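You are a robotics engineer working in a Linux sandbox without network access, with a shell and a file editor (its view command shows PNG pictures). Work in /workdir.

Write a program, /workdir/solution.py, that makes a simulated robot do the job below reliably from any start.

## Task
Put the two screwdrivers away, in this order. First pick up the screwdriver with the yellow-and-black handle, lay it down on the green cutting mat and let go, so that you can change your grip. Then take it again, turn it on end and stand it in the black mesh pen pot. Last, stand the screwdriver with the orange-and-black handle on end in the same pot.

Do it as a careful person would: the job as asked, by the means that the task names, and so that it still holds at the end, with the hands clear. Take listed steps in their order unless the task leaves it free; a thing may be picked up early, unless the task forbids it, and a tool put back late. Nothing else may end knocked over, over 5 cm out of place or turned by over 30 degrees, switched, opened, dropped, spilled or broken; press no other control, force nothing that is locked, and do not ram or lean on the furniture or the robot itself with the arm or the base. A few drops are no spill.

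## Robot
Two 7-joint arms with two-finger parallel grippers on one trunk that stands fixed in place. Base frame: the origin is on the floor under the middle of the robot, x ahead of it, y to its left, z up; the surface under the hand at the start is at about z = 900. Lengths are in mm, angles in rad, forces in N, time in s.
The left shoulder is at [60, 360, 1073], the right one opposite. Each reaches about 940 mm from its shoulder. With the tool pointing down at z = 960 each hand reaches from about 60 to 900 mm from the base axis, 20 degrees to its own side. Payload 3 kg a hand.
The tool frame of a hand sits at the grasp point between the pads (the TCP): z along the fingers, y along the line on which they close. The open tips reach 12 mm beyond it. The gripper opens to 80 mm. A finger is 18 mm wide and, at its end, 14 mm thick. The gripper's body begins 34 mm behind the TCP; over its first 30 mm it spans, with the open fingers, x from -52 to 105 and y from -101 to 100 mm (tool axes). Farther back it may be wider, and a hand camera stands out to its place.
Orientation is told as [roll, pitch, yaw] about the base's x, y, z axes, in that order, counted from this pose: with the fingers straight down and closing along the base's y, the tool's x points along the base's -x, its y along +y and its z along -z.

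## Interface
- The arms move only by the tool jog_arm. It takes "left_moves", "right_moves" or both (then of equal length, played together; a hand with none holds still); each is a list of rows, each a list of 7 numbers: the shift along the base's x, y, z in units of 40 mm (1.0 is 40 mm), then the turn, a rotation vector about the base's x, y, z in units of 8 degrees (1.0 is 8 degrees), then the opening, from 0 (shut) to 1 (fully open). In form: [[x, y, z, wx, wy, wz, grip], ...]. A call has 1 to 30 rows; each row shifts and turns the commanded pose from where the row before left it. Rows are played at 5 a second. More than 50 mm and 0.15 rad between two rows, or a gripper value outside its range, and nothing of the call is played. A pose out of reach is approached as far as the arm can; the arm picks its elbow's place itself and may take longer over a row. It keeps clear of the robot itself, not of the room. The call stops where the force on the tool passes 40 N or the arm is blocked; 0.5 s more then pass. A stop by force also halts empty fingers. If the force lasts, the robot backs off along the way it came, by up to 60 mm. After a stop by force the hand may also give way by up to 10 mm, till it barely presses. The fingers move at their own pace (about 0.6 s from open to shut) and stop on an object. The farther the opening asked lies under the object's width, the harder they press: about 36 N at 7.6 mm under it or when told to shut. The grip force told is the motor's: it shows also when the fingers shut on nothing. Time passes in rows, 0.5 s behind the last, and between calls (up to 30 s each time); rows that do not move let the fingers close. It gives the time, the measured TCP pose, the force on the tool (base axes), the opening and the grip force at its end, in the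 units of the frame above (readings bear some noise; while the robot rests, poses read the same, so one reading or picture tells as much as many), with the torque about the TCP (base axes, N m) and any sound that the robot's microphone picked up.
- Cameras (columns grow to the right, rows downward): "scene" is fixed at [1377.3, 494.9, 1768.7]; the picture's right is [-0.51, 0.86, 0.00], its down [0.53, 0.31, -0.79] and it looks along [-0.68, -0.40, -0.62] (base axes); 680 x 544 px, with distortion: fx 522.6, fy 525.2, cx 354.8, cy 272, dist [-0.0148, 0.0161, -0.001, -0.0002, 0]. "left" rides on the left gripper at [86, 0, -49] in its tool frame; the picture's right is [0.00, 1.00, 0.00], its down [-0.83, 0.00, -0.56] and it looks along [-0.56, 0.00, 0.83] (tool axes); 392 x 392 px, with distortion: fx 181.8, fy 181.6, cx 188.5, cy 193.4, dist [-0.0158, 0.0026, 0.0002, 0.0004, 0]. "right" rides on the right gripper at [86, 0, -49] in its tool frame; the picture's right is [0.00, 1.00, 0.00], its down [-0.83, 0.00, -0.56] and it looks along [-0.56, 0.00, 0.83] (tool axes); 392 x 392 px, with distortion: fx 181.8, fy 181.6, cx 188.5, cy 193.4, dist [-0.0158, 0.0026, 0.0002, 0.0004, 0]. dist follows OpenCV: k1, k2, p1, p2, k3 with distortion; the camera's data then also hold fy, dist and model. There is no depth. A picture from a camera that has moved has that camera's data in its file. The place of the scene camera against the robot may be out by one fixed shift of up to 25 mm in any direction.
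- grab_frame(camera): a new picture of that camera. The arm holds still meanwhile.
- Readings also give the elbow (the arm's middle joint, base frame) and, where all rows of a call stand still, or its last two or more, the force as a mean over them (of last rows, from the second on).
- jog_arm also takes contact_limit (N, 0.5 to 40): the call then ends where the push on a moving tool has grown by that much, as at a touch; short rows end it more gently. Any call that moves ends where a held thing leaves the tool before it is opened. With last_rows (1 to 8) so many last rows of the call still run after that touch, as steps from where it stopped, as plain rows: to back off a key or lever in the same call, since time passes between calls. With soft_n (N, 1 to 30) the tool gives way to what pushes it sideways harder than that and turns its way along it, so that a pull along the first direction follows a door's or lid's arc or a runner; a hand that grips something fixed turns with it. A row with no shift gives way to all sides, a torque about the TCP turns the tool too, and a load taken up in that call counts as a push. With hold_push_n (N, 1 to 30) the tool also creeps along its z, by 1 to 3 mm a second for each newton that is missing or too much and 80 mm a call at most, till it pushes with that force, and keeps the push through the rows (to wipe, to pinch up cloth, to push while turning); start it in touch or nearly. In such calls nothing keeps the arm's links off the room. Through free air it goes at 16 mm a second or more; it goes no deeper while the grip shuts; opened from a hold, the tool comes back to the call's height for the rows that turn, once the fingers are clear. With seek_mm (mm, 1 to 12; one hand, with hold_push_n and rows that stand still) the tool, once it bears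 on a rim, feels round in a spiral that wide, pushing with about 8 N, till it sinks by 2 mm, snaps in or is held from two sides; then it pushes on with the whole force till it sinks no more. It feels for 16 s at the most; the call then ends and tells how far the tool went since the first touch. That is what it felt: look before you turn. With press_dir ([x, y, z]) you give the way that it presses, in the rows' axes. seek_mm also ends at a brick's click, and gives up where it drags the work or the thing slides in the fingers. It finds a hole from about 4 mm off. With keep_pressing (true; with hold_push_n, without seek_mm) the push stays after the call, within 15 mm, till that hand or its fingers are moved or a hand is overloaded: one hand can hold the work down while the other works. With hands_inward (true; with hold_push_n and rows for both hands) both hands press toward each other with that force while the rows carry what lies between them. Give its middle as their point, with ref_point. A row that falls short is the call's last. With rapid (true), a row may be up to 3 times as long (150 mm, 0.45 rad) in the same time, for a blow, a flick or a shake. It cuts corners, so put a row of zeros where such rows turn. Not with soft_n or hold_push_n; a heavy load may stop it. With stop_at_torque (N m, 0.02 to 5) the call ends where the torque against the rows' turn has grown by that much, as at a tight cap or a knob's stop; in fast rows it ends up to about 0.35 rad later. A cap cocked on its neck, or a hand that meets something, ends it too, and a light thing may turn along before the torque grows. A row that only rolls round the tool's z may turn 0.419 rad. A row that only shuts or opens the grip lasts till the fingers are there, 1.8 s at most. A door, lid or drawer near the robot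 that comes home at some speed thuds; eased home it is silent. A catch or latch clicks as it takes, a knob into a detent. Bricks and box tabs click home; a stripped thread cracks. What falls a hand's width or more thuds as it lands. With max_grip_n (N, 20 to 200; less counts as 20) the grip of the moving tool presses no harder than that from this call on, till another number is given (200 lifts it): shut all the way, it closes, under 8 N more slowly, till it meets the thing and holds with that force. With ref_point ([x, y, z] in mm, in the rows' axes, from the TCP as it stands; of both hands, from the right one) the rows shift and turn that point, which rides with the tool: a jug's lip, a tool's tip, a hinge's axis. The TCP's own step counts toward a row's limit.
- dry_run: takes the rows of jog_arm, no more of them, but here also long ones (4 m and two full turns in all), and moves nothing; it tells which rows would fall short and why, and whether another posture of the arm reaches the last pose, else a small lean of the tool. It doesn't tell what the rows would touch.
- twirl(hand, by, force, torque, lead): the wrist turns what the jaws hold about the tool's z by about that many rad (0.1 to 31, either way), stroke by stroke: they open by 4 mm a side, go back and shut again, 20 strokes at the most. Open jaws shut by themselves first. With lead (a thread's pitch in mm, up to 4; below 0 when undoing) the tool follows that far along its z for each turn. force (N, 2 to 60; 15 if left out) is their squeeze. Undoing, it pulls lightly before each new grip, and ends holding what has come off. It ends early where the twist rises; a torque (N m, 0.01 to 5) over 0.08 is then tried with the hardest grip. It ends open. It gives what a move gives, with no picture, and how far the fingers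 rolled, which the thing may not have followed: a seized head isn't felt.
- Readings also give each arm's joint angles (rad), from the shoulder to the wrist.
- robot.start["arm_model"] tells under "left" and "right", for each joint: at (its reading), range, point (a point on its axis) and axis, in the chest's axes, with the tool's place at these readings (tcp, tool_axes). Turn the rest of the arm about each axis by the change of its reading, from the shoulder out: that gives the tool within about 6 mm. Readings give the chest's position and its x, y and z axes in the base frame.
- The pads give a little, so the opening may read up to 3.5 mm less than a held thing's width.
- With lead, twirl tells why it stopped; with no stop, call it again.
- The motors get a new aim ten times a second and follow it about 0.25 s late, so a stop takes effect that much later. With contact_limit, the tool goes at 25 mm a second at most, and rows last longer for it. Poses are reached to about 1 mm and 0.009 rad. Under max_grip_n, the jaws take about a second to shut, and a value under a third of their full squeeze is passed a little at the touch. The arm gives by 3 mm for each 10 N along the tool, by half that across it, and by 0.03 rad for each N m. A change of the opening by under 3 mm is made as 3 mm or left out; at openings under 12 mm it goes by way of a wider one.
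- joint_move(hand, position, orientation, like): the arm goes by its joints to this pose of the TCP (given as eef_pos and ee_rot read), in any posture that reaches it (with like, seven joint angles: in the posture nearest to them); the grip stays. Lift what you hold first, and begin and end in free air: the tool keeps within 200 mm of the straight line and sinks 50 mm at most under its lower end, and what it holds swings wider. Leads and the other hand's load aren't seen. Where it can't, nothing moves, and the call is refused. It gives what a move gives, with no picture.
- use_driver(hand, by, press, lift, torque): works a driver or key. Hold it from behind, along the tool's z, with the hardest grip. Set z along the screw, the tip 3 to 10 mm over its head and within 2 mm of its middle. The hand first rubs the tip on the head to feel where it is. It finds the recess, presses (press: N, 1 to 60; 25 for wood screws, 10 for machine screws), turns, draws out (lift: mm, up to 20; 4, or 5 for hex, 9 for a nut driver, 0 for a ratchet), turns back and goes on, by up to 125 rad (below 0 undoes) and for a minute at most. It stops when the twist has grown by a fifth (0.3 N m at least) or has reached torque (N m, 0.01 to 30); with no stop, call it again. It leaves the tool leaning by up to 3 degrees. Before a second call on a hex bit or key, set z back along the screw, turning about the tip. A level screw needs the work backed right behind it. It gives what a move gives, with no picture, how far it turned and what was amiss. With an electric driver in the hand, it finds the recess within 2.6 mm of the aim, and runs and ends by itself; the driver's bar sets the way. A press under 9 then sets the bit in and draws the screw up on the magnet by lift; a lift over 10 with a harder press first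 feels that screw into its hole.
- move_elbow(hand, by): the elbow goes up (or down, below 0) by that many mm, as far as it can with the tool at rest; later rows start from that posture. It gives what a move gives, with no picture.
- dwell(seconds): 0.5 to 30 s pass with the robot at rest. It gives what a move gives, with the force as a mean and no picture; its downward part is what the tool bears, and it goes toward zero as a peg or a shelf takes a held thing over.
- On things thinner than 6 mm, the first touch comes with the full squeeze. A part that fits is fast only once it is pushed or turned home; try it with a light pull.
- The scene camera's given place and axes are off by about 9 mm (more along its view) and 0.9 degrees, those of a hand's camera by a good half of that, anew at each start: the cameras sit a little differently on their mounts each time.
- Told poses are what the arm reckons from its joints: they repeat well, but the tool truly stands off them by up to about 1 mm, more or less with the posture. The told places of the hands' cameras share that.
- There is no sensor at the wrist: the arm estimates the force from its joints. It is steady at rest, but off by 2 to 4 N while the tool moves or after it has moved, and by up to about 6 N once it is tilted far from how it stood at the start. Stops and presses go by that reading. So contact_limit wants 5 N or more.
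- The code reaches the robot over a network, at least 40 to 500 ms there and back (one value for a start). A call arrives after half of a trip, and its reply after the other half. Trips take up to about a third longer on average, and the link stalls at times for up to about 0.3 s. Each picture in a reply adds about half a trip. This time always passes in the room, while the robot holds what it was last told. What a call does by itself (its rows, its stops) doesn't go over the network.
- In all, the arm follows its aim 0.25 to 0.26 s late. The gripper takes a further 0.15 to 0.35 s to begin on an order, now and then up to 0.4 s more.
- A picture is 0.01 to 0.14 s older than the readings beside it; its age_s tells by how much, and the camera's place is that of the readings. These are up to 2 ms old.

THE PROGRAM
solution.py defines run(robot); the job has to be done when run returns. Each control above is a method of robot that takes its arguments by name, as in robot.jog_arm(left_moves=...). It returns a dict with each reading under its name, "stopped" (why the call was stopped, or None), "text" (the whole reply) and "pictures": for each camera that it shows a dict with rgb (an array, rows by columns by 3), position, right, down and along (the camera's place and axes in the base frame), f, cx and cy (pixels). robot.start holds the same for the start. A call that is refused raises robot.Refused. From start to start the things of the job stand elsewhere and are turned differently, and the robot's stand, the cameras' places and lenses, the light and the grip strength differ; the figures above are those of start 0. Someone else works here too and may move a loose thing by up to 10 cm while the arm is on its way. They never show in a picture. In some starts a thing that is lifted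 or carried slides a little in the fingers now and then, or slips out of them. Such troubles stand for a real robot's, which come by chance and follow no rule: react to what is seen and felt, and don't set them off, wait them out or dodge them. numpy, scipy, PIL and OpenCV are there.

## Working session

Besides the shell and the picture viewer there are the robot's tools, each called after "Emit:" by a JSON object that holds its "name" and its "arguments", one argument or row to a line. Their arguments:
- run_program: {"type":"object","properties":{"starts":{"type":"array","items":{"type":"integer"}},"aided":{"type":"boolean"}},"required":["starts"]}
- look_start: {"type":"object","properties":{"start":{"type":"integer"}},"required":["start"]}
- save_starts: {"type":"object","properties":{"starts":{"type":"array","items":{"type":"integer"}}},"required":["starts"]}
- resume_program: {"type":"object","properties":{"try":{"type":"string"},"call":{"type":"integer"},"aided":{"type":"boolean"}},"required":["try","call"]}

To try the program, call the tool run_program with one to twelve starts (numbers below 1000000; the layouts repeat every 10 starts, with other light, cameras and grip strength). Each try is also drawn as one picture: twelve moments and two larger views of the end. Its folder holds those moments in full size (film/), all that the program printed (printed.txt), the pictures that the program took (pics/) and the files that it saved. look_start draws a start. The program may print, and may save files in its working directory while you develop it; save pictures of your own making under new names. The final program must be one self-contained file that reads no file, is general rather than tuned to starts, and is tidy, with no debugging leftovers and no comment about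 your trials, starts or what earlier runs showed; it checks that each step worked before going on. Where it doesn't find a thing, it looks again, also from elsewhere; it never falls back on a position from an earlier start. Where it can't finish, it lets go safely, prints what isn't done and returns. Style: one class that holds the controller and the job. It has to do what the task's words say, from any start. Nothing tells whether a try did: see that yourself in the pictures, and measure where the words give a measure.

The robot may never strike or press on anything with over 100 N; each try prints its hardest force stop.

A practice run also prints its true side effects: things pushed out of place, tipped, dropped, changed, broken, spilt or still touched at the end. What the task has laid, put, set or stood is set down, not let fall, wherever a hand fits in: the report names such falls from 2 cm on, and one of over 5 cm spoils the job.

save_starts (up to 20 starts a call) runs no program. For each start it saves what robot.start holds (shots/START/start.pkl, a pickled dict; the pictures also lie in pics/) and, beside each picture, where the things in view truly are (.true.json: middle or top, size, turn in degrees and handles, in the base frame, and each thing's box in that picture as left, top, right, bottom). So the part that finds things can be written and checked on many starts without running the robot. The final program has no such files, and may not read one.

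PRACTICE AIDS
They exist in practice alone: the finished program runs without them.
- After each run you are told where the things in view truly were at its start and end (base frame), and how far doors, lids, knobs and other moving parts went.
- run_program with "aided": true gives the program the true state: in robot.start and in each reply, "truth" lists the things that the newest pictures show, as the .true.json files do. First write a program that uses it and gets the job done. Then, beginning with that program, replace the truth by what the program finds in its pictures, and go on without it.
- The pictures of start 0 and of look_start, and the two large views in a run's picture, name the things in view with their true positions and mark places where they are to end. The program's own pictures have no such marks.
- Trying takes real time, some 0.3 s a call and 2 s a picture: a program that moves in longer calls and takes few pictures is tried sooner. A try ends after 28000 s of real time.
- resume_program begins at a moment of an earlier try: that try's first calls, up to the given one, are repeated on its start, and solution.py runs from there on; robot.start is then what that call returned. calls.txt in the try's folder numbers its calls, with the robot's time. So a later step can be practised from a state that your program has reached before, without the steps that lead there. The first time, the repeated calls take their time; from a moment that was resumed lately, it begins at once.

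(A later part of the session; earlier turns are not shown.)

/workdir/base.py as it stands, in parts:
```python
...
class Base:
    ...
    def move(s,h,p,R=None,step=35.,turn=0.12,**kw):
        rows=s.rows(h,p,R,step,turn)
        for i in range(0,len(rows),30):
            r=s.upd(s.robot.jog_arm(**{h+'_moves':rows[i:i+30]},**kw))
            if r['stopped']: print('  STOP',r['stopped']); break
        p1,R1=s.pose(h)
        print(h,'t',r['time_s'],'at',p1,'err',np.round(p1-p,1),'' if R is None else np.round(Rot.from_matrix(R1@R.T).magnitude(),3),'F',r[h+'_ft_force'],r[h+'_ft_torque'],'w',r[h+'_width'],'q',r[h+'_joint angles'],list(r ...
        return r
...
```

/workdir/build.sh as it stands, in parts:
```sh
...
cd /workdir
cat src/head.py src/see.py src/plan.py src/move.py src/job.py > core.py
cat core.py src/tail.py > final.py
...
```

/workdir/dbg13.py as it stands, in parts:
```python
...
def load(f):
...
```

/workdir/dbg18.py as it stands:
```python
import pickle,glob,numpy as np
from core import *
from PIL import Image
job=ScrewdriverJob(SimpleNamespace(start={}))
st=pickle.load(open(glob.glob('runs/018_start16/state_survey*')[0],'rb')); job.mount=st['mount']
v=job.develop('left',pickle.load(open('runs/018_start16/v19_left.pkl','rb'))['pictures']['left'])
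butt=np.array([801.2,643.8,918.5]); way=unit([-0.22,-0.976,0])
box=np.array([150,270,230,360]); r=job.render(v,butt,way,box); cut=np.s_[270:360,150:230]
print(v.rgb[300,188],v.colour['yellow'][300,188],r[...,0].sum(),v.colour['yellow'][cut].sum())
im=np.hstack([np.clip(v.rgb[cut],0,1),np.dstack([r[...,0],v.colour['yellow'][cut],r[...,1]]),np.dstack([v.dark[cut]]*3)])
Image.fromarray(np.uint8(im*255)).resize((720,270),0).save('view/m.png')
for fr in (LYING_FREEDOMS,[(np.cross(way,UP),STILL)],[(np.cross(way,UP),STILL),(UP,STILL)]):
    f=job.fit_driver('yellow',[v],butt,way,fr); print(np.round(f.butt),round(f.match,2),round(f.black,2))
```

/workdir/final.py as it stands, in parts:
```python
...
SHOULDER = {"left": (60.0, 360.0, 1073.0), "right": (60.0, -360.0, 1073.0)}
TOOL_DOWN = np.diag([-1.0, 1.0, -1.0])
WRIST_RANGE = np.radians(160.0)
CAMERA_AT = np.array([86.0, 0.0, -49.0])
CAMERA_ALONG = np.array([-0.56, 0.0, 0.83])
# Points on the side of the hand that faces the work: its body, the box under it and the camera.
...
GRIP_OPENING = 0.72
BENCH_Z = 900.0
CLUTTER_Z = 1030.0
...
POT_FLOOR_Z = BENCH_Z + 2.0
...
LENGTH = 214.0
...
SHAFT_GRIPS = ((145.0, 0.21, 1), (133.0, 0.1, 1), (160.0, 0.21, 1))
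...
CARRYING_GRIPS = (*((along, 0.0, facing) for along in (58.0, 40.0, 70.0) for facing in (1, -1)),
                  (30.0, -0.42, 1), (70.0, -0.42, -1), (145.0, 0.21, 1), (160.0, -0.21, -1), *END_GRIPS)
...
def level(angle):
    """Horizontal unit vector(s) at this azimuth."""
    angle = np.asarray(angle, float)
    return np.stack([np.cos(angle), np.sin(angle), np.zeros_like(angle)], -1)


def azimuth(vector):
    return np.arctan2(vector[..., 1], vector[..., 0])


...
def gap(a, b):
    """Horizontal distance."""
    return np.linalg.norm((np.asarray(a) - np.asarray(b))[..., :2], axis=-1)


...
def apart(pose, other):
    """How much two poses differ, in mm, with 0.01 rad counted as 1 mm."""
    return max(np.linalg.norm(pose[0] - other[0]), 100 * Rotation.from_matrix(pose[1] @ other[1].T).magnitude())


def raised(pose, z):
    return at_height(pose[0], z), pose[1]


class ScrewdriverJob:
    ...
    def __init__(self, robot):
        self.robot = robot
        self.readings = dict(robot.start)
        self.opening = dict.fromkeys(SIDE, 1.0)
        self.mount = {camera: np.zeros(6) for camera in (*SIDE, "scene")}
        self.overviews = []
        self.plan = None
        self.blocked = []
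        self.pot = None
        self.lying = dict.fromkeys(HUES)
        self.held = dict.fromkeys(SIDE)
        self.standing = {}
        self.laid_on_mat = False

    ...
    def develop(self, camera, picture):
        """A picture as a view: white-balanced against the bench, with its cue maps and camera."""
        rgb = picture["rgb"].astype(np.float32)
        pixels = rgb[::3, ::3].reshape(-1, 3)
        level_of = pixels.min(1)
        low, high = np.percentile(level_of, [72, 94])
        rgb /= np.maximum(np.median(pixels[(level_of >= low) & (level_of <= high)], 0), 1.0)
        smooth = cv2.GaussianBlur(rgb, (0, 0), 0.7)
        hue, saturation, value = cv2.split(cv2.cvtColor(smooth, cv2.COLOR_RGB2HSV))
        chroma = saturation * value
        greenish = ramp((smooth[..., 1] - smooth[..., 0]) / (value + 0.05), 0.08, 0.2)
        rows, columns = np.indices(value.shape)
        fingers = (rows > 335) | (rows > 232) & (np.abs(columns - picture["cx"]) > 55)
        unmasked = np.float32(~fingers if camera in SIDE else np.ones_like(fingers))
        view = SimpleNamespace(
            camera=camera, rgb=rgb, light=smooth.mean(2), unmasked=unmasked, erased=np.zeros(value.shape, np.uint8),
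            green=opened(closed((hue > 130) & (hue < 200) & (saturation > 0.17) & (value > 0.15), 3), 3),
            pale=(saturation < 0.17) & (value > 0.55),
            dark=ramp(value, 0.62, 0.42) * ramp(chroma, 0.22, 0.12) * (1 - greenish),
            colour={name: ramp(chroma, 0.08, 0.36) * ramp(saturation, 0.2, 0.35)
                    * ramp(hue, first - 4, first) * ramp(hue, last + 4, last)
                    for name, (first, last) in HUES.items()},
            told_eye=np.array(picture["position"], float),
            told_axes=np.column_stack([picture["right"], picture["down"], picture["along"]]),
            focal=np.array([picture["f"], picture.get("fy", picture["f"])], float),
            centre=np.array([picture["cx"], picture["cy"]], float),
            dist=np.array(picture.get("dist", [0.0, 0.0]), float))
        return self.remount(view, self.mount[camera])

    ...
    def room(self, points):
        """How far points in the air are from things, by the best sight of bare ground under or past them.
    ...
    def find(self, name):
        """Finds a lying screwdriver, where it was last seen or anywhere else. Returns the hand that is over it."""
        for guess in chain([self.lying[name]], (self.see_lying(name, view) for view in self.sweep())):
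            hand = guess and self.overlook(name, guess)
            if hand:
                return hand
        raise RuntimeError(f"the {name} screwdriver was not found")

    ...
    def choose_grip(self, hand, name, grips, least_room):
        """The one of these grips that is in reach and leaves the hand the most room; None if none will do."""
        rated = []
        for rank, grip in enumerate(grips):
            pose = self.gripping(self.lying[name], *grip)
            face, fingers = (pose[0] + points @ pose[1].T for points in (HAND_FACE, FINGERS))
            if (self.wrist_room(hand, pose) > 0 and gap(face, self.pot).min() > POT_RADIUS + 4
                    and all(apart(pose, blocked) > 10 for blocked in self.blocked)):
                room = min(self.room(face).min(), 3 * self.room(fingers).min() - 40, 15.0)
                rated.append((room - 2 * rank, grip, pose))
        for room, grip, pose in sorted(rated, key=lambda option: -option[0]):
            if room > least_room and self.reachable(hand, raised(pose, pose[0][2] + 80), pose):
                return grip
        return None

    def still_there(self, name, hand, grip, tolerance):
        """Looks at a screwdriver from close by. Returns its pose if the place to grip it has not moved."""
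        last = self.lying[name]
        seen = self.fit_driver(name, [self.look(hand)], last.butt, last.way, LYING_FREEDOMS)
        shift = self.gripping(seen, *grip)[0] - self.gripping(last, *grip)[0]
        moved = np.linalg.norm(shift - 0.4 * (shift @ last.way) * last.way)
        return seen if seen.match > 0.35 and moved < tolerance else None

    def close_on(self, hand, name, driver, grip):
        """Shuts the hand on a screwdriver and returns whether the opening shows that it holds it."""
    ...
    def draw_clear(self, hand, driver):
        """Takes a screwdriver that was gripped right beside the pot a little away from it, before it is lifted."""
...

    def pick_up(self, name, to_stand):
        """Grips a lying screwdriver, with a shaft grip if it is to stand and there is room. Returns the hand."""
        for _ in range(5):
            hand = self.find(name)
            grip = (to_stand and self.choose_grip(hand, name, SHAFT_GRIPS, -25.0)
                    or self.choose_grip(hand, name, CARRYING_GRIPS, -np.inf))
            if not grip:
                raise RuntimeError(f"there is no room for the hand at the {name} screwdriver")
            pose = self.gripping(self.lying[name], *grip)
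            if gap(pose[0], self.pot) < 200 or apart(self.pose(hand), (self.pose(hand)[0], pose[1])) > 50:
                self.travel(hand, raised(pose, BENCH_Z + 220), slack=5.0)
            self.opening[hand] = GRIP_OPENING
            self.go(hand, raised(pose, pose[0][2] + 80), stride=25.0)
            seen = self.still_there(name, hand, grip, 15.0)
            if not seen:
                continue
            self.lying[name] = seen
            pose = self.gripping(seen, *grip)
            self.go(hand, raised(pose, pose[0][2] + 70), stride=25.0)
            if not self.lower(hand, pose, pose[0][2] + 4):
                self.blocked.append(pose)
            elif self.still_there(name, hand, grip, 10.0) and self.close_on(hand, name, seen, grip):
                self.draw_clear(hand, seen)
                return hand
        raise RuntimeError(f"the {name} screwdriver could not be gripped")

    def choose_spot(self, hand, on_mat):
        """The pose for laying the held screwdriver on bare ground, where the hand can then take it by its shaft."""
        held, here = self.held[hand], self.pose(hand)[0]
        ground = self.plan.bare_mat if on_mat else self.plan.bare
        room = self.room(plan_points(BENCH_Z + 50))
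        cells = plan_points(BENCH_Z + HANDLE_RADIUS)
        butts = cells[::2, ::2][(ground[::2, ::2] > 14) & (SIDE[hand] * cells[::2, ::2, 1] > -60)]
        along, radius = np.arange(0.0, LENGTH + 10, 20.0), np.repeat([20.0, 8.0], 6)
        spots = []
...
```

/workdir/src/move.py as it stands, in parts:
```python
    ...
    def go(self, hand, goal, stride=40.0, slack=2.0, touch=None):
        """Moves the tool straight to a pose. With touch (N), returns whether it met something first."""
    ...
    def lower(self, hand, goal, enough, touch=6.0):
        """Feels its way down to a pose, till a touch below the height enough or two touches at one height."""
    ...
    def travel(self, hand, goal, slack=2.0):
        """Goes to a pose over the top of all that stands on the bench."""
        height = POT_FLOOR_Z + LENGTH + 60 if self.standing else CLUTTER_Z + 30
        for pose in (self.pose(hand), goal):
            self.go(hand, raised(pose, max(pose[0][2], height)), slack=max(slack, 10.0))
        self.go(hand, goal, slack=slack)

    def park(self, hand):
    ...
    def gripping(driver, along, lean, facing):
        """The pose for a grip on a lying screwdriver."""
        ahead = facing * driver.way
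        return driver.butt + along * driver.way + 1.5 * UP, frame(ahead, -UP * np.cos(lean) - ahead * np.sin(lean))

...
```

```bash
cd /workdir && python3 - <<'E'
def rep(f,a,b):
    s=open(f).read(); assert s.count(a)==1,(f,a,s.count(a)); open(f,'w').write(s.replace(a,b))
H='src/head.py'; J='src/job.py'; M='src/move.py'
rep(H,'''        """A picture as a view: white-balanced against the bench, with its cue maps and camera."""
''','''        """A picture as a view, with its cue maps and camera.

        The bench is taken as white. A camera's colour cast is that of its first, wide picture.
        """
''')
rep(H,"""        rgb /= np.maximum(np.median(pixels[(level_of >= low) & (level_of <= high)], 0), 1.0)
""","""        white = np.maximum(np.median(pixels[(level_of >= low) & (level_of <= high)], 0), 1.0)
        first_white = self.white.setdefault(camera, white)
        rgb /= first_white * max(white[1] / first_white[1], 0.7)
""")
rep(H,"""        self.overviews = []
        self.plan = None
        self.blocked = []
""","""        self.white = {}
        self.overviews = []
        self.plan = None
        self.blocked = []
        self.failed_grips = []
""")
rep(H,"""WRIST_RANGE = np.radians(160.0)
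""","""WRIST_RANGE = np.radians(160.0)
EASY_REACH = 720.0
""")
rep(M,'''        """Goes to a pose over the top of all that stands on the bench."""
        height = POT_FLOOR_Z + LENGTH + 60 if self.standing else CLUTTER_Z + 30
        for pose in (self.pose(hand), goal):
            self.go(hand, raised(pose, max(pose[0][2], height)), slack=max(slack, 10.0))
        self.go(hand, goal, slack=slack)
''','''        """Goes over the top of all that stands on the bench to a pose, or as near to it as is in easy reach."""
        def drawn_in(position, axes):
            excess = max(gap(position, SHOULDER[hand]) - EASY_REACH, 0.0)
            return position - excess * level(azimuth(position - SHOULDER[hand])), axes

        height = POT_FLOOR_Z + LENGTH + 60 if self.standing else CLUTTER_Z + 30
        for pose in (self.pose(hand), goal):
            self.go(hand, drawn_in(*raised(pose, max(pose[0][2], height))), slack=max(slack, 10.0))
        self.go(hand, drawn_in(*goal), slack=slack)
''')
rep(J,"""                    and all(apart(pose, blocked) > 10 for blocked in self.blocked)):
""","""                    and all(apart(pose, failed) > 10 for failed in self.blocked + self.failed_grips)):
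""")
s=open(J).read()
a=s.index("    def pick_up(self"); b=s.index("    def choose_spot(self")
s=s[:a]+'''    def try_grip(self, hand, name, grip):
        """Brings the open hand down on a lying screwdriver and shuts it. Returns whether it holds it."""
        pose = self.gripping(self.lying[name], *grip)
        if gap(pose[0], self.pot) < 200 or apart(self.pose(hand), (self.pose(hand)[0], pose[1])) > 50:
            self.travel(hand, raised(pose, BENCH_Z + 220), slack=5.0)
        self.opening[hand] = GRIP_OPENING
        self.go(hand, raised(pose, pose[0][2] + 80), stride=25.0)
        seen = self.still_there(name, hand, grip, 15.0)
        if not seen:
            return False
        self.lying[name] = seen
        pose = self.gripping(seen, *grip)
        self.go(hand, raised(pose, pose[0][2] + 70), stride=25.0)
        if not self.lower(hand, pose, pose[0][2] + 4):
            self.blocked.append(pose)
        elif self.still_there(name, hand, grip, 10.0) and self.close_on(hand, name, seen, grip):
            return True
        self.go(hand, raised(pose, pose[0][2] + 70), stride=25.0, slack=5.0)
        return False

    def pick_up(self, name, to_stand):
        """Grips a lying screwdriver, with a shaft grip if it is to stand and there is room. Returns the hand."""
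        for _ in range(5):
            hand = self.find(name)
            grip = (to_stand and self.choose_grip(hand, name, SHAFT_GRIPS, -25.0)
                    or self.choose_grip(hand, name, CARRYING_GRIPS, -np.inf))
            if not grip:
                self.failed_grips.clear()
                raise RuntimeError(f"there is no room for the hand at the {name} screwdriver")
            self.failed_grips.append(self.gripping(self.lying[name], *grip))
            if self.try_grip(hand, name, grip):
                self.failed_grips.pop()
                self.draw_clear(hand, self.lying[name])
                return hand
        raise RuntimeError(f"the {name} screwdriver could not be gripped")

'''+s[b:]
open(J,'w').write(s)
s=open('dbg18.py').read().replace("v=job.develop(","job.develop('left',pickle.load(open('runs/018_start16/v01_left.pkl','rb'))['pictures']['left']); v=job.develop(")
open('dbg18.py','w').write(s)
E
./build.sh && awk '{ if (length($0)>120) print FILENAME": "FNR": "length($0) }' final.py; python3 dbg18.py; python3 harness_end.py
```

```text
[0.74285716 0.511811   0.232     ] 0.0 908.7804 105.571884
[825. 755. 918.] 0.05 0.04
[801. 644. 918.] 0.09 0.26
[801. 644. 914.] 0.11 0.3Traceback (most recent call last):
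  File "<stdin>", line 4, in <module>
  File "<stdin>", line 2, in rep
AssertionError: ('src/head.py', '        """A picture as a view: white-balanced against the bench, with its cue maps and camera."""\n', 0)
```

Emit:
{"name": "run_program", "arguments": {
  "starts": [16,27],
  "aided": true
}}

```text
start 16: the program ran to its end; ended at 405 s after 263 calls; force stops 0; side effects: none; picture: runs/019_start16/film.png
truly, at the start (base frame, mm): flat screwdriver middle [531.0, 289.0, 915.0], turned -80.0 degrees; cutting mat middle [948.0, 198.0, 901.0], turned -90.0 degrees; pen pot middle [438.0, -86.0, 949.0], turned -29.0 degrees; cross screwdriver middle [432.0, -343.0, 915.0], turned -35.0 degrees; printed meter cover middle [765.0, 323.0, 928.0], turned 2.0 degrees; brass check valve middle [805.0, 250.0, 925.0], turned 96.0 degrees; white probe lead middle [794.0, 86.0, 905.0]; programmer lid middle [749.0, -400.0, 959.0], turned to -0.0 degrees (shut 0.0, open 105.0); flash button middle [677.0, -443.0, 943.0], slid to -0.0 (shut 0.0, open 2.0); brass union nut middle [825.0, 368.0, 926.0], turned to -0.0 degrees (shut 0.0, open 360.0); display lens middle [728.0, -38.0, 904.0], turned 145.0 degrees; grey printed turbine body middle [831.0, 42.0, 921.0], turned 97.0 degrees; flow meter middle [888.0, 216.0, 932.0], turned 62.0 degrees
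truly, at the end (base frame, mm): flat screwdriver middle [427.0, -68.0, 1010.0], turned 90.0 degrees; cutting mat middle [948.0, 198.0, 901.0], turned -90.0 degrees; pen pot middle [438.0, -86.0, 949.0], turned -29.0 degrees; cross screwdriver middle [446.0, -99.0, 1006.0], turned 162.0 degrees
truly, parts that move: programmer lid turns from 0 (shut) to 105 (open) degrees: -0 at the start, -0 to -0 on the way, -0 at the end; flash button slides from 0 (shut) to 2 (open) mm: -0 at the start, -0 to -0 on the way, -0 at the end; brass union nut turns from 0 (shut) to 360 (open) degrees: -0 at the start, -0 to -0 on the way, -0 at the end; hand pump plunger slides from 0 (shut) to 35 (open) mm: -0 at the start, -0 to -0 on the way, -0 at the end; logger rocker switch turns from -11 (shut) to 11 (open) degrees: -11 at the start, -11 to -11 on the way, -11 at the end; back nuts drawer slides from 0 (shut) to 105 (open) mm: 0 at the start, 0 to 0 on the way, 0 at the end; spacers drawer slides from 0 (shut) to 105 (open) mm: 0 at the start, 0 to 0 on the way, 0 at the end; red vent tap turns from 0 (shut) to 90 (open) degrees: 90 at the start, 90 to 90 on the way, 90 at the end
Setback: the orange screwdriver slipped out of the fingers.
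Setback: the orange screwdriver slipped out of the fingers.
Setback: the orange screwdriver slipped out of the fingers.
Both screwdrivers stand in the pot.

start 27: the program ran to its end; ended at 376 s after 248 calls; force stops 0; side effects: none; picture: runs/019_start27/film.png
truly, at the start (base frame, mm): flat screwdriver middle [314.0, 171.0, 915.0], turned 58.0 degrees; cutting mat middle [848.0, 248.0, 901.0], turned -90.0 degrees; pen pot middle [424.0, -36.0, 949.0], turned -122.0 degrees; cross screwdriver middle [423.0, -399.0, 915.0], turned -168.0 degrees; programmer lid middle [650.0, -350.0, 959.0], turned to -0.0 degrees (shut 0.0, open 105.0); flash button middle [577.0, -393.0, 943.0], slid to -0.0 (shut 0.0, open 2.0); board programmer middle [635.0, -350.0, 927.0], turned -90.0 degrees; brass check valve middle [705.0, 300.0, 925.0], turned 96.0 degrees; printed meter cover middle [665.0, 373.0, 928.0], turned 2.0 degrees; display lens middle [628.0, 12.0, 904.0], turned 145.0 degrees; white probe lead middle [694.0, 136.0, 905.0]; hand pump plunger middle [666.0, -510.0, 1022.0], slid to -0.0 (shut 0.0, open 35.0); grey printed turbine body middle [731.0, 93.0, 921.0], turned 97.0 degrees
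truly, at the end (base frame, mm): flat screwdriver middle [417.0, -22.0, 1010.0], turned 58.0 degrees; cutting mat middle [848.0, 248.0, 901.0], turned -90.0 degrees; pen pot middle [424.0, -36.0, 949.0], turned -122.0 degrees; cross screwdriver middle [423.0, -399.0, 915.0], turned -168.0 degrees; hand pump plunger middle [666.0, -510.0, 1022.0], slid to -0.0 (shut 0.0, open 35.0); red vent tap middle [622.0, -592.0, 953.0], turned to 90.0 degrees (shut 0.0, open 90.0); brass port plug middle [666.0, -584.0, 960.0], turned -90.0 degrees; air proof tester middle [630.0, -550.0, 942.0], turned -90.0 degrees; programmer lid middle [650.0, -350.0, 959.0], turned to -0.0 degrees (shut 0.0, open 105.0); board programmer middle [635.0, -350.0, 927.0], turned -90.0 degrees; printed meter cover middle [665.0, 373.0, 928.0], turned 2.0 degrees
truly, parts that move: programmer lid turns from 0 (shut) to 105 (open) degrees: -0 at the start, -0 to -0 on the way, -0 at the end; flash button slides from 0 (shut) to 2 (open) mm: -0 at the start, -0 to -0 on the way, -0 at the end; hand pump plunger slides from 0 (shut) to 35 (open) mm: -0 at the start, -0 to -0 on the way, -0 at the end; red vent tap turns from 0 (shut) to 90 (open) degrees: 90 at the start, 90 to 90 on the way, 90 at the end; brass union nut turns from 0 (shut) to 360 (open) degrees: -0 at the start, -0 to -0 on the way, -0 at the end; logger rocker switch turns from -11 (shut) to 11 (open) degrees: -11 at the start, -11 to -11 on the way, -11 at the end; back nuts drawer slides from 0 (shut) to 105 (open) mm: 0 at the start, 0 to 0 on the way, 0 at the end
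Setback: the right arm cannot reach [ 354. -411.  917.].
Setback: the right arm cannot reach [ 353. -411.  917.].
Setback: the right arm cannot reach [ 355. -412.  917.].
Setback: the right arm cannot reach [ 353. -412.  917.].
Setback: the right arm cannot reach [ 353. -413.  917.].
Setback: the right arm cannot reach [ 354. -412.  917.].
Not done: stand the orange screwdriver in the pot.
```

```bash
cd /workdir && ls && wc -l src/*.py && cat build.sh && grep -n "def develop" -r src/ && cat src/head.py
```

```text
base.py
build.sh
chk_mat.py
core.py
cover.py
dbg1.py
dbg10.py
dbg11.py
dbg12.py
dbg13.py
dbg14.py
dbg15.py
dbg16.py
dbg17.py
dbg18.py
dbg2.py
dbg3.py
dbg4.py
dbg5.py
dbg6.py
dbg7.py
dbg8.py
dbg9.py
exp1.py
exp2.py
exp3.py
exp4.py
final.py
harness_end.py
harness_resume.py
kin.py
mont.py
pics
ptest.py
runs
shots
solution.py
solution_v20.py
spot.py
src
src_bak1
src_bak2
src_bak3
start0
util.py
view
   60 src/dev.py
  197 src/head.py
  115 src/head_old.py
  495 src/job.py
  129 src/move.py
   61 src/plan.py
  256 src/see.py
  212 src/see_old.py
    4 src/tail.py
 1529 total
#!/bin/sh
cd /workdir
cat src/head.py src/see.py src/plan.py src/move.py src/job.py > core.py
cat core.py src/tail.py > final.py
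if [ "$1" = final ]; then cp final.py solution.py; else cat core.py src/dev.py > solution.py; fi
python3 -c "import ast;ast.parse(open('solution.py').read())"
src/see_old.py:3:    def develop(self, camera, picture):
src/see.py:12:    def develop(self, camera, picture):
"""Put the two screwdrivers away in the mesh pen pot.

The yellow one is first carried by its handle to a bare part of the cutting mat and let go there.
Each screwdriver is then taken by its shaft, turned on end and stood in the pot on its heavy
handle, while the other hand's camera watches. Lengths are in mm, in the robot's base frame.
"""
from contextlib import suppress
from functools import partial
from itertools import chain, product
from types import SimpleNamespace

import cv2
import numpy as np
from scipy.optimize import least_squares
from scipy.spatial.transform import Rotation

EX, EY, UP = np.eye(3)
STILL = np.zeros(3)

SIDE = {"left": 1, "right": -1}
OTHER = {"left": "right", "right": "left"}
SHOULDER = {"left": (60.0, 360.0, 1073.0), "right": (60.0, -360.0, 1073.0)}
TOOL_DOWN = np.diag([-1.0, 1.0, -1.0])
WRIST_RANGE = np.radians(160.0)
CAMERA_AT = np.array([86.0, 0.0, -49.0])
CAMERA_ALONG = np.array([-0.56, 0.0, 0.83])
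# Points on the side of the hand that faces the work: its body, the box under it and the camera.
HAND_FACE = np.array([(x, y, -34.0) for x in (-30, 0, 30) for y in range(-100, 101, 20)]
                     + [(x, y, -34.0) for x in (-52, 65, 85, 105) for y in (-20, 0, 20)])
FINGERS = np.array([(0.0, y, 0.0) for y in (-45, -30, 30, 45)])
GRIP_OPENING = 0.72

BENCH_Z = 900.0
CLUTTER_Z = 1030.0
CARRYING_HEIGHTS = (965.0, 1055.0, 1175.0, 1280.0)
MAT_THICKNESS = 3.0
PLAN_CORNER = np.array([100.0, -760.0])
PLAN_CELL = 4.0
PLAN_SHAPE = (220, 380)

POT_RADIUS = 40.0
POT_HEIGHT = 98.0
POT_BAND = 7.0
POT_FLOOR_Z = BENCH_Z + 2.0
POT_RIM_Z = BENCH_Z + POT_HEIGHT

# A screwdriver is told by its butt and the way its tip points. The handle has three bands,
# each a list of (distance from the butt, radius): coloured butt, black grip, coloured neck.
HUES = {"yellow": (40.0, 72.0), "orange": (10.0, 32.0)}
BANDS = (
    ((0.0, 6.0), (4.0, 11.5), (10.0, 15.0), (18.0, 16.0)),
    ((18.0, 16.0), (45.0, 16.0), (65.0, 14.6), (81.0, 12.3)),
    ((81.0, 12.3), (99.0, 12.8), (104.0, 11.5), (106.5, 8.0)),
)
LENGTH = 214.0
HANDLE_RADIUS = 15.5
NECK_AT = 94.0
BALANCE_AT = 75.0

# A grip is (distance from the butt, lean of the wrist toward the hand's camera, facing), best first.
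# Facing 1 has the camera on the side of the tip. Only the shaft grips serve to stand a screwdriver;
# the end grips fetch one that lies close to something tall.
SHAFT_GRIPS = ((145.0, 0.21, 1), (133.0, 0.1, 1), (160.0, 0.21, 1))
END_GRIPS = ((25.0, 0.21, -1), (175.0, 0.21, 1), (25.0, -0.6, 1), (175.0, -0.6, -1))
CARRYING_GRIPS = (*((along, 0.0, facing) for along in (58.0, 40.0, 70.0) for facing in (1, -1)),
                  (30.0, -0.42, 1), (70.0, -0.42, -1), (145.0, 0.21, 1), (160.0, -0.21, -1), *END_GRIPS)
LYING_FREEDOMS = ((EX, STILL), (EY, STILL), (STILL, UP))
STANDING_FREEDOMS = ((EX, STILL), (EY, STILL), (UP, STILL), (STILL, EX), (STILL, EY))


def unit(vector):
    vector = np.asarray(vector, float)
    return vector / np.maximum(np.linalg.norm(vector, axis=-1, keepdims=True), 1e-9)


def level(angle):
    """Horizontal unit vector(s) at this azimuth."""
    angle = np.asarray(angle, float)
    return np.stack([np.cos(angle), np.sin(angle), np.zeros_like(angle)], -1)


def azimuth(vector):
    return np.arctan2(vector[..., 1], vector[..., 0])


def wrap(angle):
    return (angle + np.pi) % (2 * np.pi) - np.pi


def turn(rotation_vector):
    return Rotation.from_rotvec(rotation_vector).as_matrix()


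def frame(x_hint, z_axis):
    """Axes (as columns) with z as given and x as near to the hint as can be."""
    z = unit(z_axis)
    y = unit(np.cross(z, x_hint))
    return np.stack([np.cross(y, z), y, z], -1)


def at_height(point, z):
    return np.array([point[0], point[1], z], float)


def gap(a, b):
    """Horizontal distance."""
    return np.linalg.norm((np.asarray(a) - np.asarray(b))[..., :2], axis=-1)


def grid(*axes):
    return np.stack(np.meshgrid(*axes, indexing="ij"), -1).reshape(-1, len(axes)).astype(float)


def ramp(value, low, high):
    return np.clip((value - low) / (high - low), 0.0, 1.0)


def project(view, points):
    """Pixel places and depths of points in a view."""
    local = (np.asarray(points, float) - view.eye) @ view.axes
    depth = local[..., 2]
    flat = np.clip(local[..., :2] / np.maximum(depth, 1.0)[..., None], -3.0, 3.0)
    r2 = np.minimum((flat ** 2).sum(-1, keepdims=True), 2.5)
    return flat * (1 + view.dist[0] * r2 + view.dist[1] * r2 ** 2) * view.focal + view.centre, depth


def hit(view, pixels, z):
    """Where the rays through these pixels meet the level z."""
    flat = (np.asarray(pixels, float) - view.centre) / view.focal
    r2 = (flat ** 2).sum(-1, keepdims=True)
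    flat = flat / (1 + view.dist[0] * r2 + view.dist[1] * r2 ** 2)
    rays = np.concatenate([flat, np.ones_like(r2)], -1) @ view.axes.T
    return view.eye + rays * (z - view.eye[2]) / np.minimum(rays[..., 2:], -1e-3)


def sample(image, pixels, outside=0.0):
    """Bilinear values of a one-channel image at pixel places."""
    flat = np.asarray(pixels, np.float32).reshape(-1, 2)
    padded = np.zeros(((len(flat) // 1024 + 1) * 1024, 2), np.float32)
    padded[:len(flat)] = flat
    values = cv2.remap(image, padded.reshape(-1, 1024, 2), None, cv2.INTER_LINEAR, borderValue=outside)
    return values.ravel()[:len(flat)].reshape(np.shape(pixels)[:-1])


def plan_points(z):
    """The middles of the cells of the bench's plan, at a height."""
    cells = np.moveaxis(np.indices(PLAN_SHAPE), 0, -1)
    return np.dstack([PLAN_CORNER + PLAN_CELL * cells, np.full(PLAN_SHAPE, z)])


def on_plan(plan, points):
    """The values of a plan under these points; 0 beyond it."""
    return sample(np.float32(plan), ((points[..., :2] - PLAN_CORNER) / PLAN_CELL)[..., ::-1])


def closed(mask, size):
    """A mask with its gaps narrower than size filled."""
    return cv2.morphologyEx(np.uint8(mask), cv2.MORPH_CLOSE, np.ones((size, size))) > 0


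def opened(mask, size):
    """A mask without its parts narrower than size."""
    return ~closed(~mask, size)


def inset(mask):
    """How far each cell lies within a mask, in cells; negative outside."""
    inner, outer = (cv2.distanceTransform(np.uint8(part), cv2.DIST_L2, 5) for part in (mask > 0, mask == 0))
    return np.clip(inner - outer, -200.0, 200.0)


def apart(pose, other):
    """How much two poses differ, in mm, with 0.01 rad counted as 1 mm."""
    return max(np.linalg.norm(pose[0] - other[0]), 100 * Rotation.from_matrix(pose[1] @ other[1].T).magnitude())


def raised(pose, z):
    return at_height(pose[0], z), pose[1]


class ScrewdriverJob:
    """Controls the two arms and does the job. A pose is a position and the tool's axes (columns)."""

    def __init__(self, robot):
        self.robot = robot
        self.readings = dict(robot.start)
        self.opening = dict.fromkeys(SIDE, 1.0)
        self.mount = {camera: np.zeros(6) for camera in (*SIDE, "scene")}
        self.overviews = []
        self.plan = None
        self.blocked = []
        self.pot = None
        self.lying = dict.fromkeys(HUES)
        self.held = dict.fromkeys(SIDE)
        self.standing = {}
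        self.laid_on_mat = False
```

```bash
cd /workdir && cat src/see.py
```

```text
    # ------------------------------------------------------------------ pictures

    def look(self, camera, overview=False):
        """A new view. An overview, taken from above with the hand open, is kept for the plan."""
        if overview and self.opening[camera] < 1.0:
            self.set_opening(camera, 1.0)
        view = self.develop(camera, self.robot.grab_frame(camera=camera)["pictures"][camera])
        if overview:
            self.overviews.append(view)
        return view

    def develop(self, camera, picture):
        """A picture as a view: white-balanced against the bench, with its cue maps and camera."""
        rgb = picture["rgb"].astype(np.float32)
        pixels = rgb[::3, ::3].reshape(-1, 3)
        level_of = pixels.min(1)
        low, high = np.percentile(level_of, [72, 94])
        rgb /= np.maximum(np.median(pixels[(level_of >= low) & (level_of <= high)], 0), 1.0)
        smooth = cv2.GaussianBlur(rgb, (0, 0), 0.7)
        hue, saturation, value = cv2.split(cv2.cvtColor(smooth, cv2.COLOR_RGB2HSV))
        chroma = saturation * value
        greenish = ramp((smooth[..., 1] - smooth[..., 0]) / (value + 0.05), 0.08, 0.2)
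        rows, columns = np.indices(value.shape)
        fingers = (rows > 335) | (rows > 232) & (np.abs(columns - picture["cx"]) > 55)
        unmasked = np.float32(~fingers if camera in SIDE else np.ones_like(fingers))
        view = SimpleNamespace(
            camera=camera, rgb=rgb, light=smooth.mean(2), unmasked=unmasked, erased=np.zeros(value.shape, np.uint8),
            green=opened(closed((hue > 130) & (hue < 200) & (saturation > 0.17) & (value > 0.15), 3), 3),
            pale=(saturation < 0.17) & (value > 0.55),
            dark=ramp(value, 0.62, 0.42) * ramp(chroma, 0.22, 0.12) * (1 - greenish),
            colour={name: ramp(chroma, 0.08, 0.36) * ramp(saturation, 0.2, 0.35)
                    * ramp(hue, first - 4, first) * ramp(hue, last + 4, last)
                    for name, (first, last) in HUES.items()},
            told_eye=np.array(picture["position"], float),
            told_axes=np.column_stack([picture["right"], picture["down"], picture["along"]]),
            focal=np.array([picture["f"], picture.get("fy", picture["f"])], float),
            centre=np.array([picture["cx"], picture["cy"]], float),
            dist=np.array(picture.get("dist", [0.0, 0.0]), float))
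        return self.remount(view, self.mount[camera])

    @staticmethod
    def remount(view, mount):
        """Sets a view's camera to its told place, corrected by a shift and turn in its own axes."""
        view.eye = view.told_eye + view.told_axes @ mount[:3]
        view.axes = view.told_axes @ turn(mount[3:])
        return view

    # ------------------------------------------------------------------ seeing the pot

    @staticmethod
    def pot_match(view, feet):
        """For each trial foot point: how well a dark rim ring and a dark base disc show there."""
        feet = np.asarray(feet, float).reshape(-1, 1, 3)
        out = level(np.linspace(0, 2 * np.pi, 48, endpoint=False))
        middle = feet.mean((0, 1))

        def across(ring, width):
            """Pixel steps across a ring's outline, outward."""
            pixels, depth = project(view, middle + ring)
            along = unit(np.roll(pixels, -1, 0) - np.roll(pixels, 1, 0))
            normal = along[:, ::-1] * [1, -1]
            normal *= np.sign(np.sum(normal * (pixels - pixels.mean(0))))
            return normal * (1.0 + width * view.focal[0] / np.maximum(depth, 30.0))[:, None]

        def light(pixels):
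            return sample(view.light, pixels, np.nan)

        ring = out * (POT_RADIUS - 1.0) + UP * (POT_HEIGHT - POT_BAND / 2)
        pixels, step = project(view, feet + ring)[0], across(ring, 3.0)
        rim = np.minimum(light(pixels + step), light(pixels - step)) - light(pixels)
        facing = np.sum(out * (view.eye - middle - out * POT_RADIUS), -1) > 0
        ring = out * (POT_RADIUS - 0.5) + UP * np.where(facing, 0.0, POT_BAND)[:, None]
        pixels, step = project(view, feet + ring)[0], across(ring, 0.5)
        base = light(pixels + step) - light(pixels - step)
        return [np.maximum(np.nan_to_num(cue), -0.02).mean(1) for cue in (rim, base)]

    def fit_pot(self, view, foot, reach, free_height):
        """The pot's best foot point within reach of a guess, and how well it matches."""
        step = max(reach / 6.0, 0.5)
        while True:
            span = np.arange(-reach, reach + step / 2, step)
            toward = (view.eye - foot) / np.linalg.norm(view.eye - foot)
            depths = span[::2] * 1.5 if free_height else [0.0]
            steps = grid(span, span, depths)
            feet = foot + steps * [1, 1, 0] + steps[:, 2:] * toward
            rim, base = self.pot_match(view, feet)
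            best = np.argmax(rim + base)
            foot = feet[best]
            if step < 0.3:
                return SimpleNamespace(foot=foot, rim=rim[best], base=base[best], match=rim[best] + base[best])
            reach, step = 4 * step / 2.5, step / 2.5

    def see_pot(self, view, free_height=False):
        """The pot as this view shows it, or None. Where it was last seen, a weaker match will do."""
        xs, ys = np.arange(120.0, 820.0, 4.0), np.arange(-700.0, 700.0, 4.0)
        spots = grid(xs, ys, [BENCH_Z + 3])
        pixels, depth = project(view, spots)
        plan = np.where(depth > 40, sample(view.light, pixels, 0.5), 0.5).reshape(len(xs), len(ys))
        radius = 4.0 * np.hypot(*np.mgrid[-15:16, -15:16])
        disc, around = (np.float32(mask / mask.sum()) for mask in (radius < 34, (radius > 46) & (radius < 58)))
        inside = cv2.filter2D(plan, -1, disc)
        blot = cv2.filter2D(np.log(plan + 0.05), -1, around) - np.log(inside + 0.05)
        peaks = np.flatnonzero((blot == cv2.dilate(blot, np.ones((13, 13)))) & (blot > 0.2) & (inside < 0.5))
        guesses = [*spots[peaks[np.argsort(-blot.ravel()[peaks])][:12]], *([] if self.pot is None else [self.pot])]
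        fits = [self.fit_pot(view, at_height(guess, BENCH_Z), 15.0, free_height) for guess in guesses]
        fits = [fit for fit in fits if min(fit.rim, fit.base) > 0.06
                and fit.match > (0.3 if self.pot is not None and gap(fit.foot, self.pot) < 15 else 0.45)]
        return max(fits, key=lambda fit: fit.match, default=None)

    @staticmethod
    def solve_mount(views, feet):
        """The camera's error on its mount that makes several sightings of the pot agree."""
        sightings = [(foot - view.eye) @ view.axes for view, foot in zip(views, feet)]

        def misses(x):
            out = [x[:3] / 5.0, x[3:6] / 0.007]
            for view, sighting in zip(views, sightings):
                miss = ((at_height(x[6:], BENCH_Z) - view.told_eye) @ view.told_axes - x[:3]) @ turn(x[3:6]) - sighting
                ray = unit(sighting)
                out.append((miss - 0.6 * ray * (miss @ ray)) / 0.7)
            return np.concatenate(out)

        result = least_squares(misses, np.r_[np.zeros(6), feet[0][:2]], x_scale=[1, 1, 1, .003, .003, .003, 1, 1])
        return result.x[:6], at_height(result.x[6:], BENCH_Z), np.abs(result.fun[6:]).max() * 0.7

    # ------------------------------------------------------------------ seeing a screwdriver

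    @staticmethod
    def outlines(view, butt, way):
        """The pixel outlines of a handle's three bands, with their numbers, farthest first."""
        axes = frame(EX if abs(way[0]) < 0.7 else EY, way)
        circle = level(np.linspace(0, 2 * np.pi, 20, endpoint=False)) @ axes.T
        rings = np.array(BANDS)
        pixels = project(view, butt + rings[..., 0, None, None] * way + rings[..., 1, None, None] * circle)[0]
        abeam = (view.eye - butt) @ way
        distance = np.maximum(rings[:, 0, 0] - abeam, abeam - rings[:, -1, 0])
        return [(band, cv2.convexHull(np.float32(pixels[band].reshape(-1, 2)))[:, 0]) for band in np.argsort(-distance)]

    def render(self, view, butt, way, box):
        """The shares of coloured and of black handle in each pixel of a box (left, top, right, bottom)."""
        fine = 3
        size = box[2:] - box[:2]
        canvas = np.zeros((size[1] * fine, size[0] * fine, 2), np.uint8)
        for band, outline in self.outlines(view, butt, way):
            corners = np.int32(np.round(((outline - box[:2] + 0.5) * fine - 0.5) * 16))
            cv2.fillConvexPoly(canvas, corners, (0, 255) if band == 1 else (255, 0), cv2.LINE_8, 4)
        small = cv2.resize(canvas, tuple(map(int, size)), interpolation=cv2.INTER_AREA)
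        return cv2.GaussianBlur(np.float32(small) / 255, (0, 0), 0.9)

    def fit_driver(self, name, views, butt, way, freedoms):
        """Refines a screwdriver's pose along the given freedoms, each a (shift, turn about the neck).

        The result's match is the overlap of the expected and the seen colour, and its black the
        share of the grip that looks black.
        """
        shifts, turns = np.array(freedoms).transpose(1, 0, 2)
        patches = []
        for view in views:
            corners = np.concatenate([outline for _, outline in self.outlines(view, butt, way)])
            margin = 5 + 0.12 * np.ptp(corners, axis=0).max()
            box = np.r_[corners.min(0) - margin, corners.max(0) + margin]
            box = np.int32(np.clip(box, 0, view.light.shape[::-1] * 2))
            if min(box[2:] - box[:2]) < 6:
                return SimpleNamespace(butt=butt, way=way, match=0.0, black=0.0)
            patches.append((view, box, np.s_[box[1]:box[3], box[0]:box[2]]))
        colour = np.concatenate([view.colour[name][cut].ravel() for view, _, cut in patches])
        dark = np.concatenate([view.dark[cut].ravel() for view, _, cut in patches])

        def pose(x):
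            turned = turn(x @ turns / 60.0) @ way
            return butt + NECK_AT * (way - turned) + x @ shifts, turned

        def pictures(x):
            return [self.render(view, *pose(x), box) for view, box, _ in patches]

        def misses(x):
            paint, black = np.concatenate([picture.reshape(-1, 2) for picture in pictures(x)]).T
            return np.concatenate([0.05 * x, paint - colour, 0.5 * black * (1 - dark)])

        x = np.zeros(len(freedoms))
        now = misses(x)
        for _ in range(20):
            slopes = np.column_stack([misses(x + nudge) - misses(x - nudge) for nudge in np.eye(len(x)) * 0.5])
            step = -np.linalg.solve(slopes.T @ slopes, slopes.T @ now)
            trials = [(misses(x + step * gain), x + step * gain) for gain in (0.5, 1.0, 2.5)]
            better, moved = min(trials, key=lambda trial: trial[0] @ trial[0])
            if better @ better > now @ now * 0.9995:
                break
            now, x = better, moved
        paint, black = np.concatenate([picture.reshape(-1, 2) for picture in pictures(x)]).T
        near = np.concatenate([cv2.dilate(picture.sum(2), np.ones((7, 7))).ravel() for picture in pictures(x)]) > 0.1
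        return SimpleNamespace(
            butt=pose(x)[0], way=pose(x)[1],
            match=np.minimum(paint, colour).sum() / (np.maximum(paint, colour)[near].sum() + 5),
            black=(black * dark).sum() / (black.sum() + 1))

    @staticmethod
    def driver_match(name, view, butts, ways):
        """A quick score for many trial poses: colour on butt and neck, black between them."""
        def along(image, *places):
            points = butts[:, None] + np.array(places)[:, None] * ways[:, None]
            toward = view.eye - points
            outward = unit(toward - np.sum(toward * ways[:, None], -1, keepdims=True) * ways[:, None])
            return sample(image, project(view, points + 9.0 * outward)[0]).mean(1)

        colour = cv2.GaussianBlur(view.colour[name], (0, 0), 1.0)
        return (along(colour, 87, 94, 101) + 0.7 * along(colour, 3, 7)
                + along(view.dark, 26, 38, 50, 62, 72) - 0.5 * along(colour, 120, 130))

    def see_lying(self, name, view):
        """A screwdriver that lies with its whole handle in this view, or None."""
        count, _, stats, centres = cv2.connectedComponentsWithStats(np.uint8(view.colour[name] > 0.5))
        ways = level(np.radians(np.arange(0, 360, 5)))
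        trials = []
        for blob in range(1, count):
            neck = hit(view, centres[blob], BENCH_Z + HANDLE_RADIUS + 5)
            area = stats[blob, cv2.CC_STAT_AREA] * (project(view, neck)[1] / view.focal[0]) ** 2
            if 150 < area < 2500 and 150 < neck[0] < 900 and abs(neck[1]) < 720:
                butts = self.at_rest(neck) - NECK_AT * ways
                scores = self.driver_match(name, view, butts, ways)
                trials.append((scores.max(), butts[scores.argmax()], ways[scores.argmax()]))
        trials.sort(key=lambda trial: -trial[0])
        fits = [self.fit_driver(name, [view], butt, way, LYING_FREEDOMS)
                for score, butt, way in trials[:4] if score > 1.2]
        fits = [fit for fit in fits if fit.match > 0.45 and fit.black > 0.6 and sample(
            view.unmasked, project(view, fit.butt + np.array([[-5.0], [50.0], [115.0]]) * fit.way)[0]).min() > 0.5]
        return max(fits, key=lambda fit: fit.match + fit.black, default=None)

    def see_held(self, hand, view, may_swing=True):
        """The held screwdriver as the other hand sees it; it may have slid or swung between the pads."""
        held = self.held[hand]
        position, axes = self.pose(hand)
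        butt, way = position + axes @ held.butt, axes @ held.way
        along = (position - butt) @ way
        slides, swings = grid(np.arange(-42, 43, 3), np.radians(np.arange(-36, 37, 3)) if may_swing else [0]).T
        ways = Rotation.from_rotvec(swings[:, None] * axes[:, 1]).apply(way)
        butts = butt + along * way - (along + slides[:, None]) * ways
        best = self.driver_match(held.name, view, butts, ways).argmax()
        freedoms = [(ways[best], STILL), (np.cross(ways[best], axes[:, 1]), STILL)] + [(STILL, axes[:, 1])] * may_swing
        return self.fit_driver(held.name, [view], butts[best], ways[best], freedoms)

    def see_standing(self, name, views):
        """A screwdriver whose neck all views show in the pot's mouth, or None. Its butt is told from the pot."""
        offsets = grid(np.arange(-36, 37, 2), np.arange(-36, 37, 2), np.arange(-16, 15, 2))
        necks = at_height(self.pot, POT_FLOOR_Z + NECK_AT) + offsets[gap(offsets, STILL) < 36]
        shown = np.min([sample(view.colour[name], project(view, necks)[0]) for view in views], axis=0) > 0.4
        if shown.sum() < 60:
            return None
        neck = necks[shown].mean(0)
        offsets = grid(np.arange(-24, 25, 2), np.arange(-24, 25, 2), [0])
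        butts = at_height(self.pot, POT_FLOOR_Z) + offsets[gap(offsets, STILL) < 25]
        ways = unit(neck - butts)
        best = sum(self.driver_match(name, view, butts, ways) for view in views).argmax()
        fit = self.fit_driver(name, views, neck - NECK_AT * ways[best], ways[best], STANDING_FREEDOMS)
        fit.butt = fit.butt - self.pot
        return fit
```

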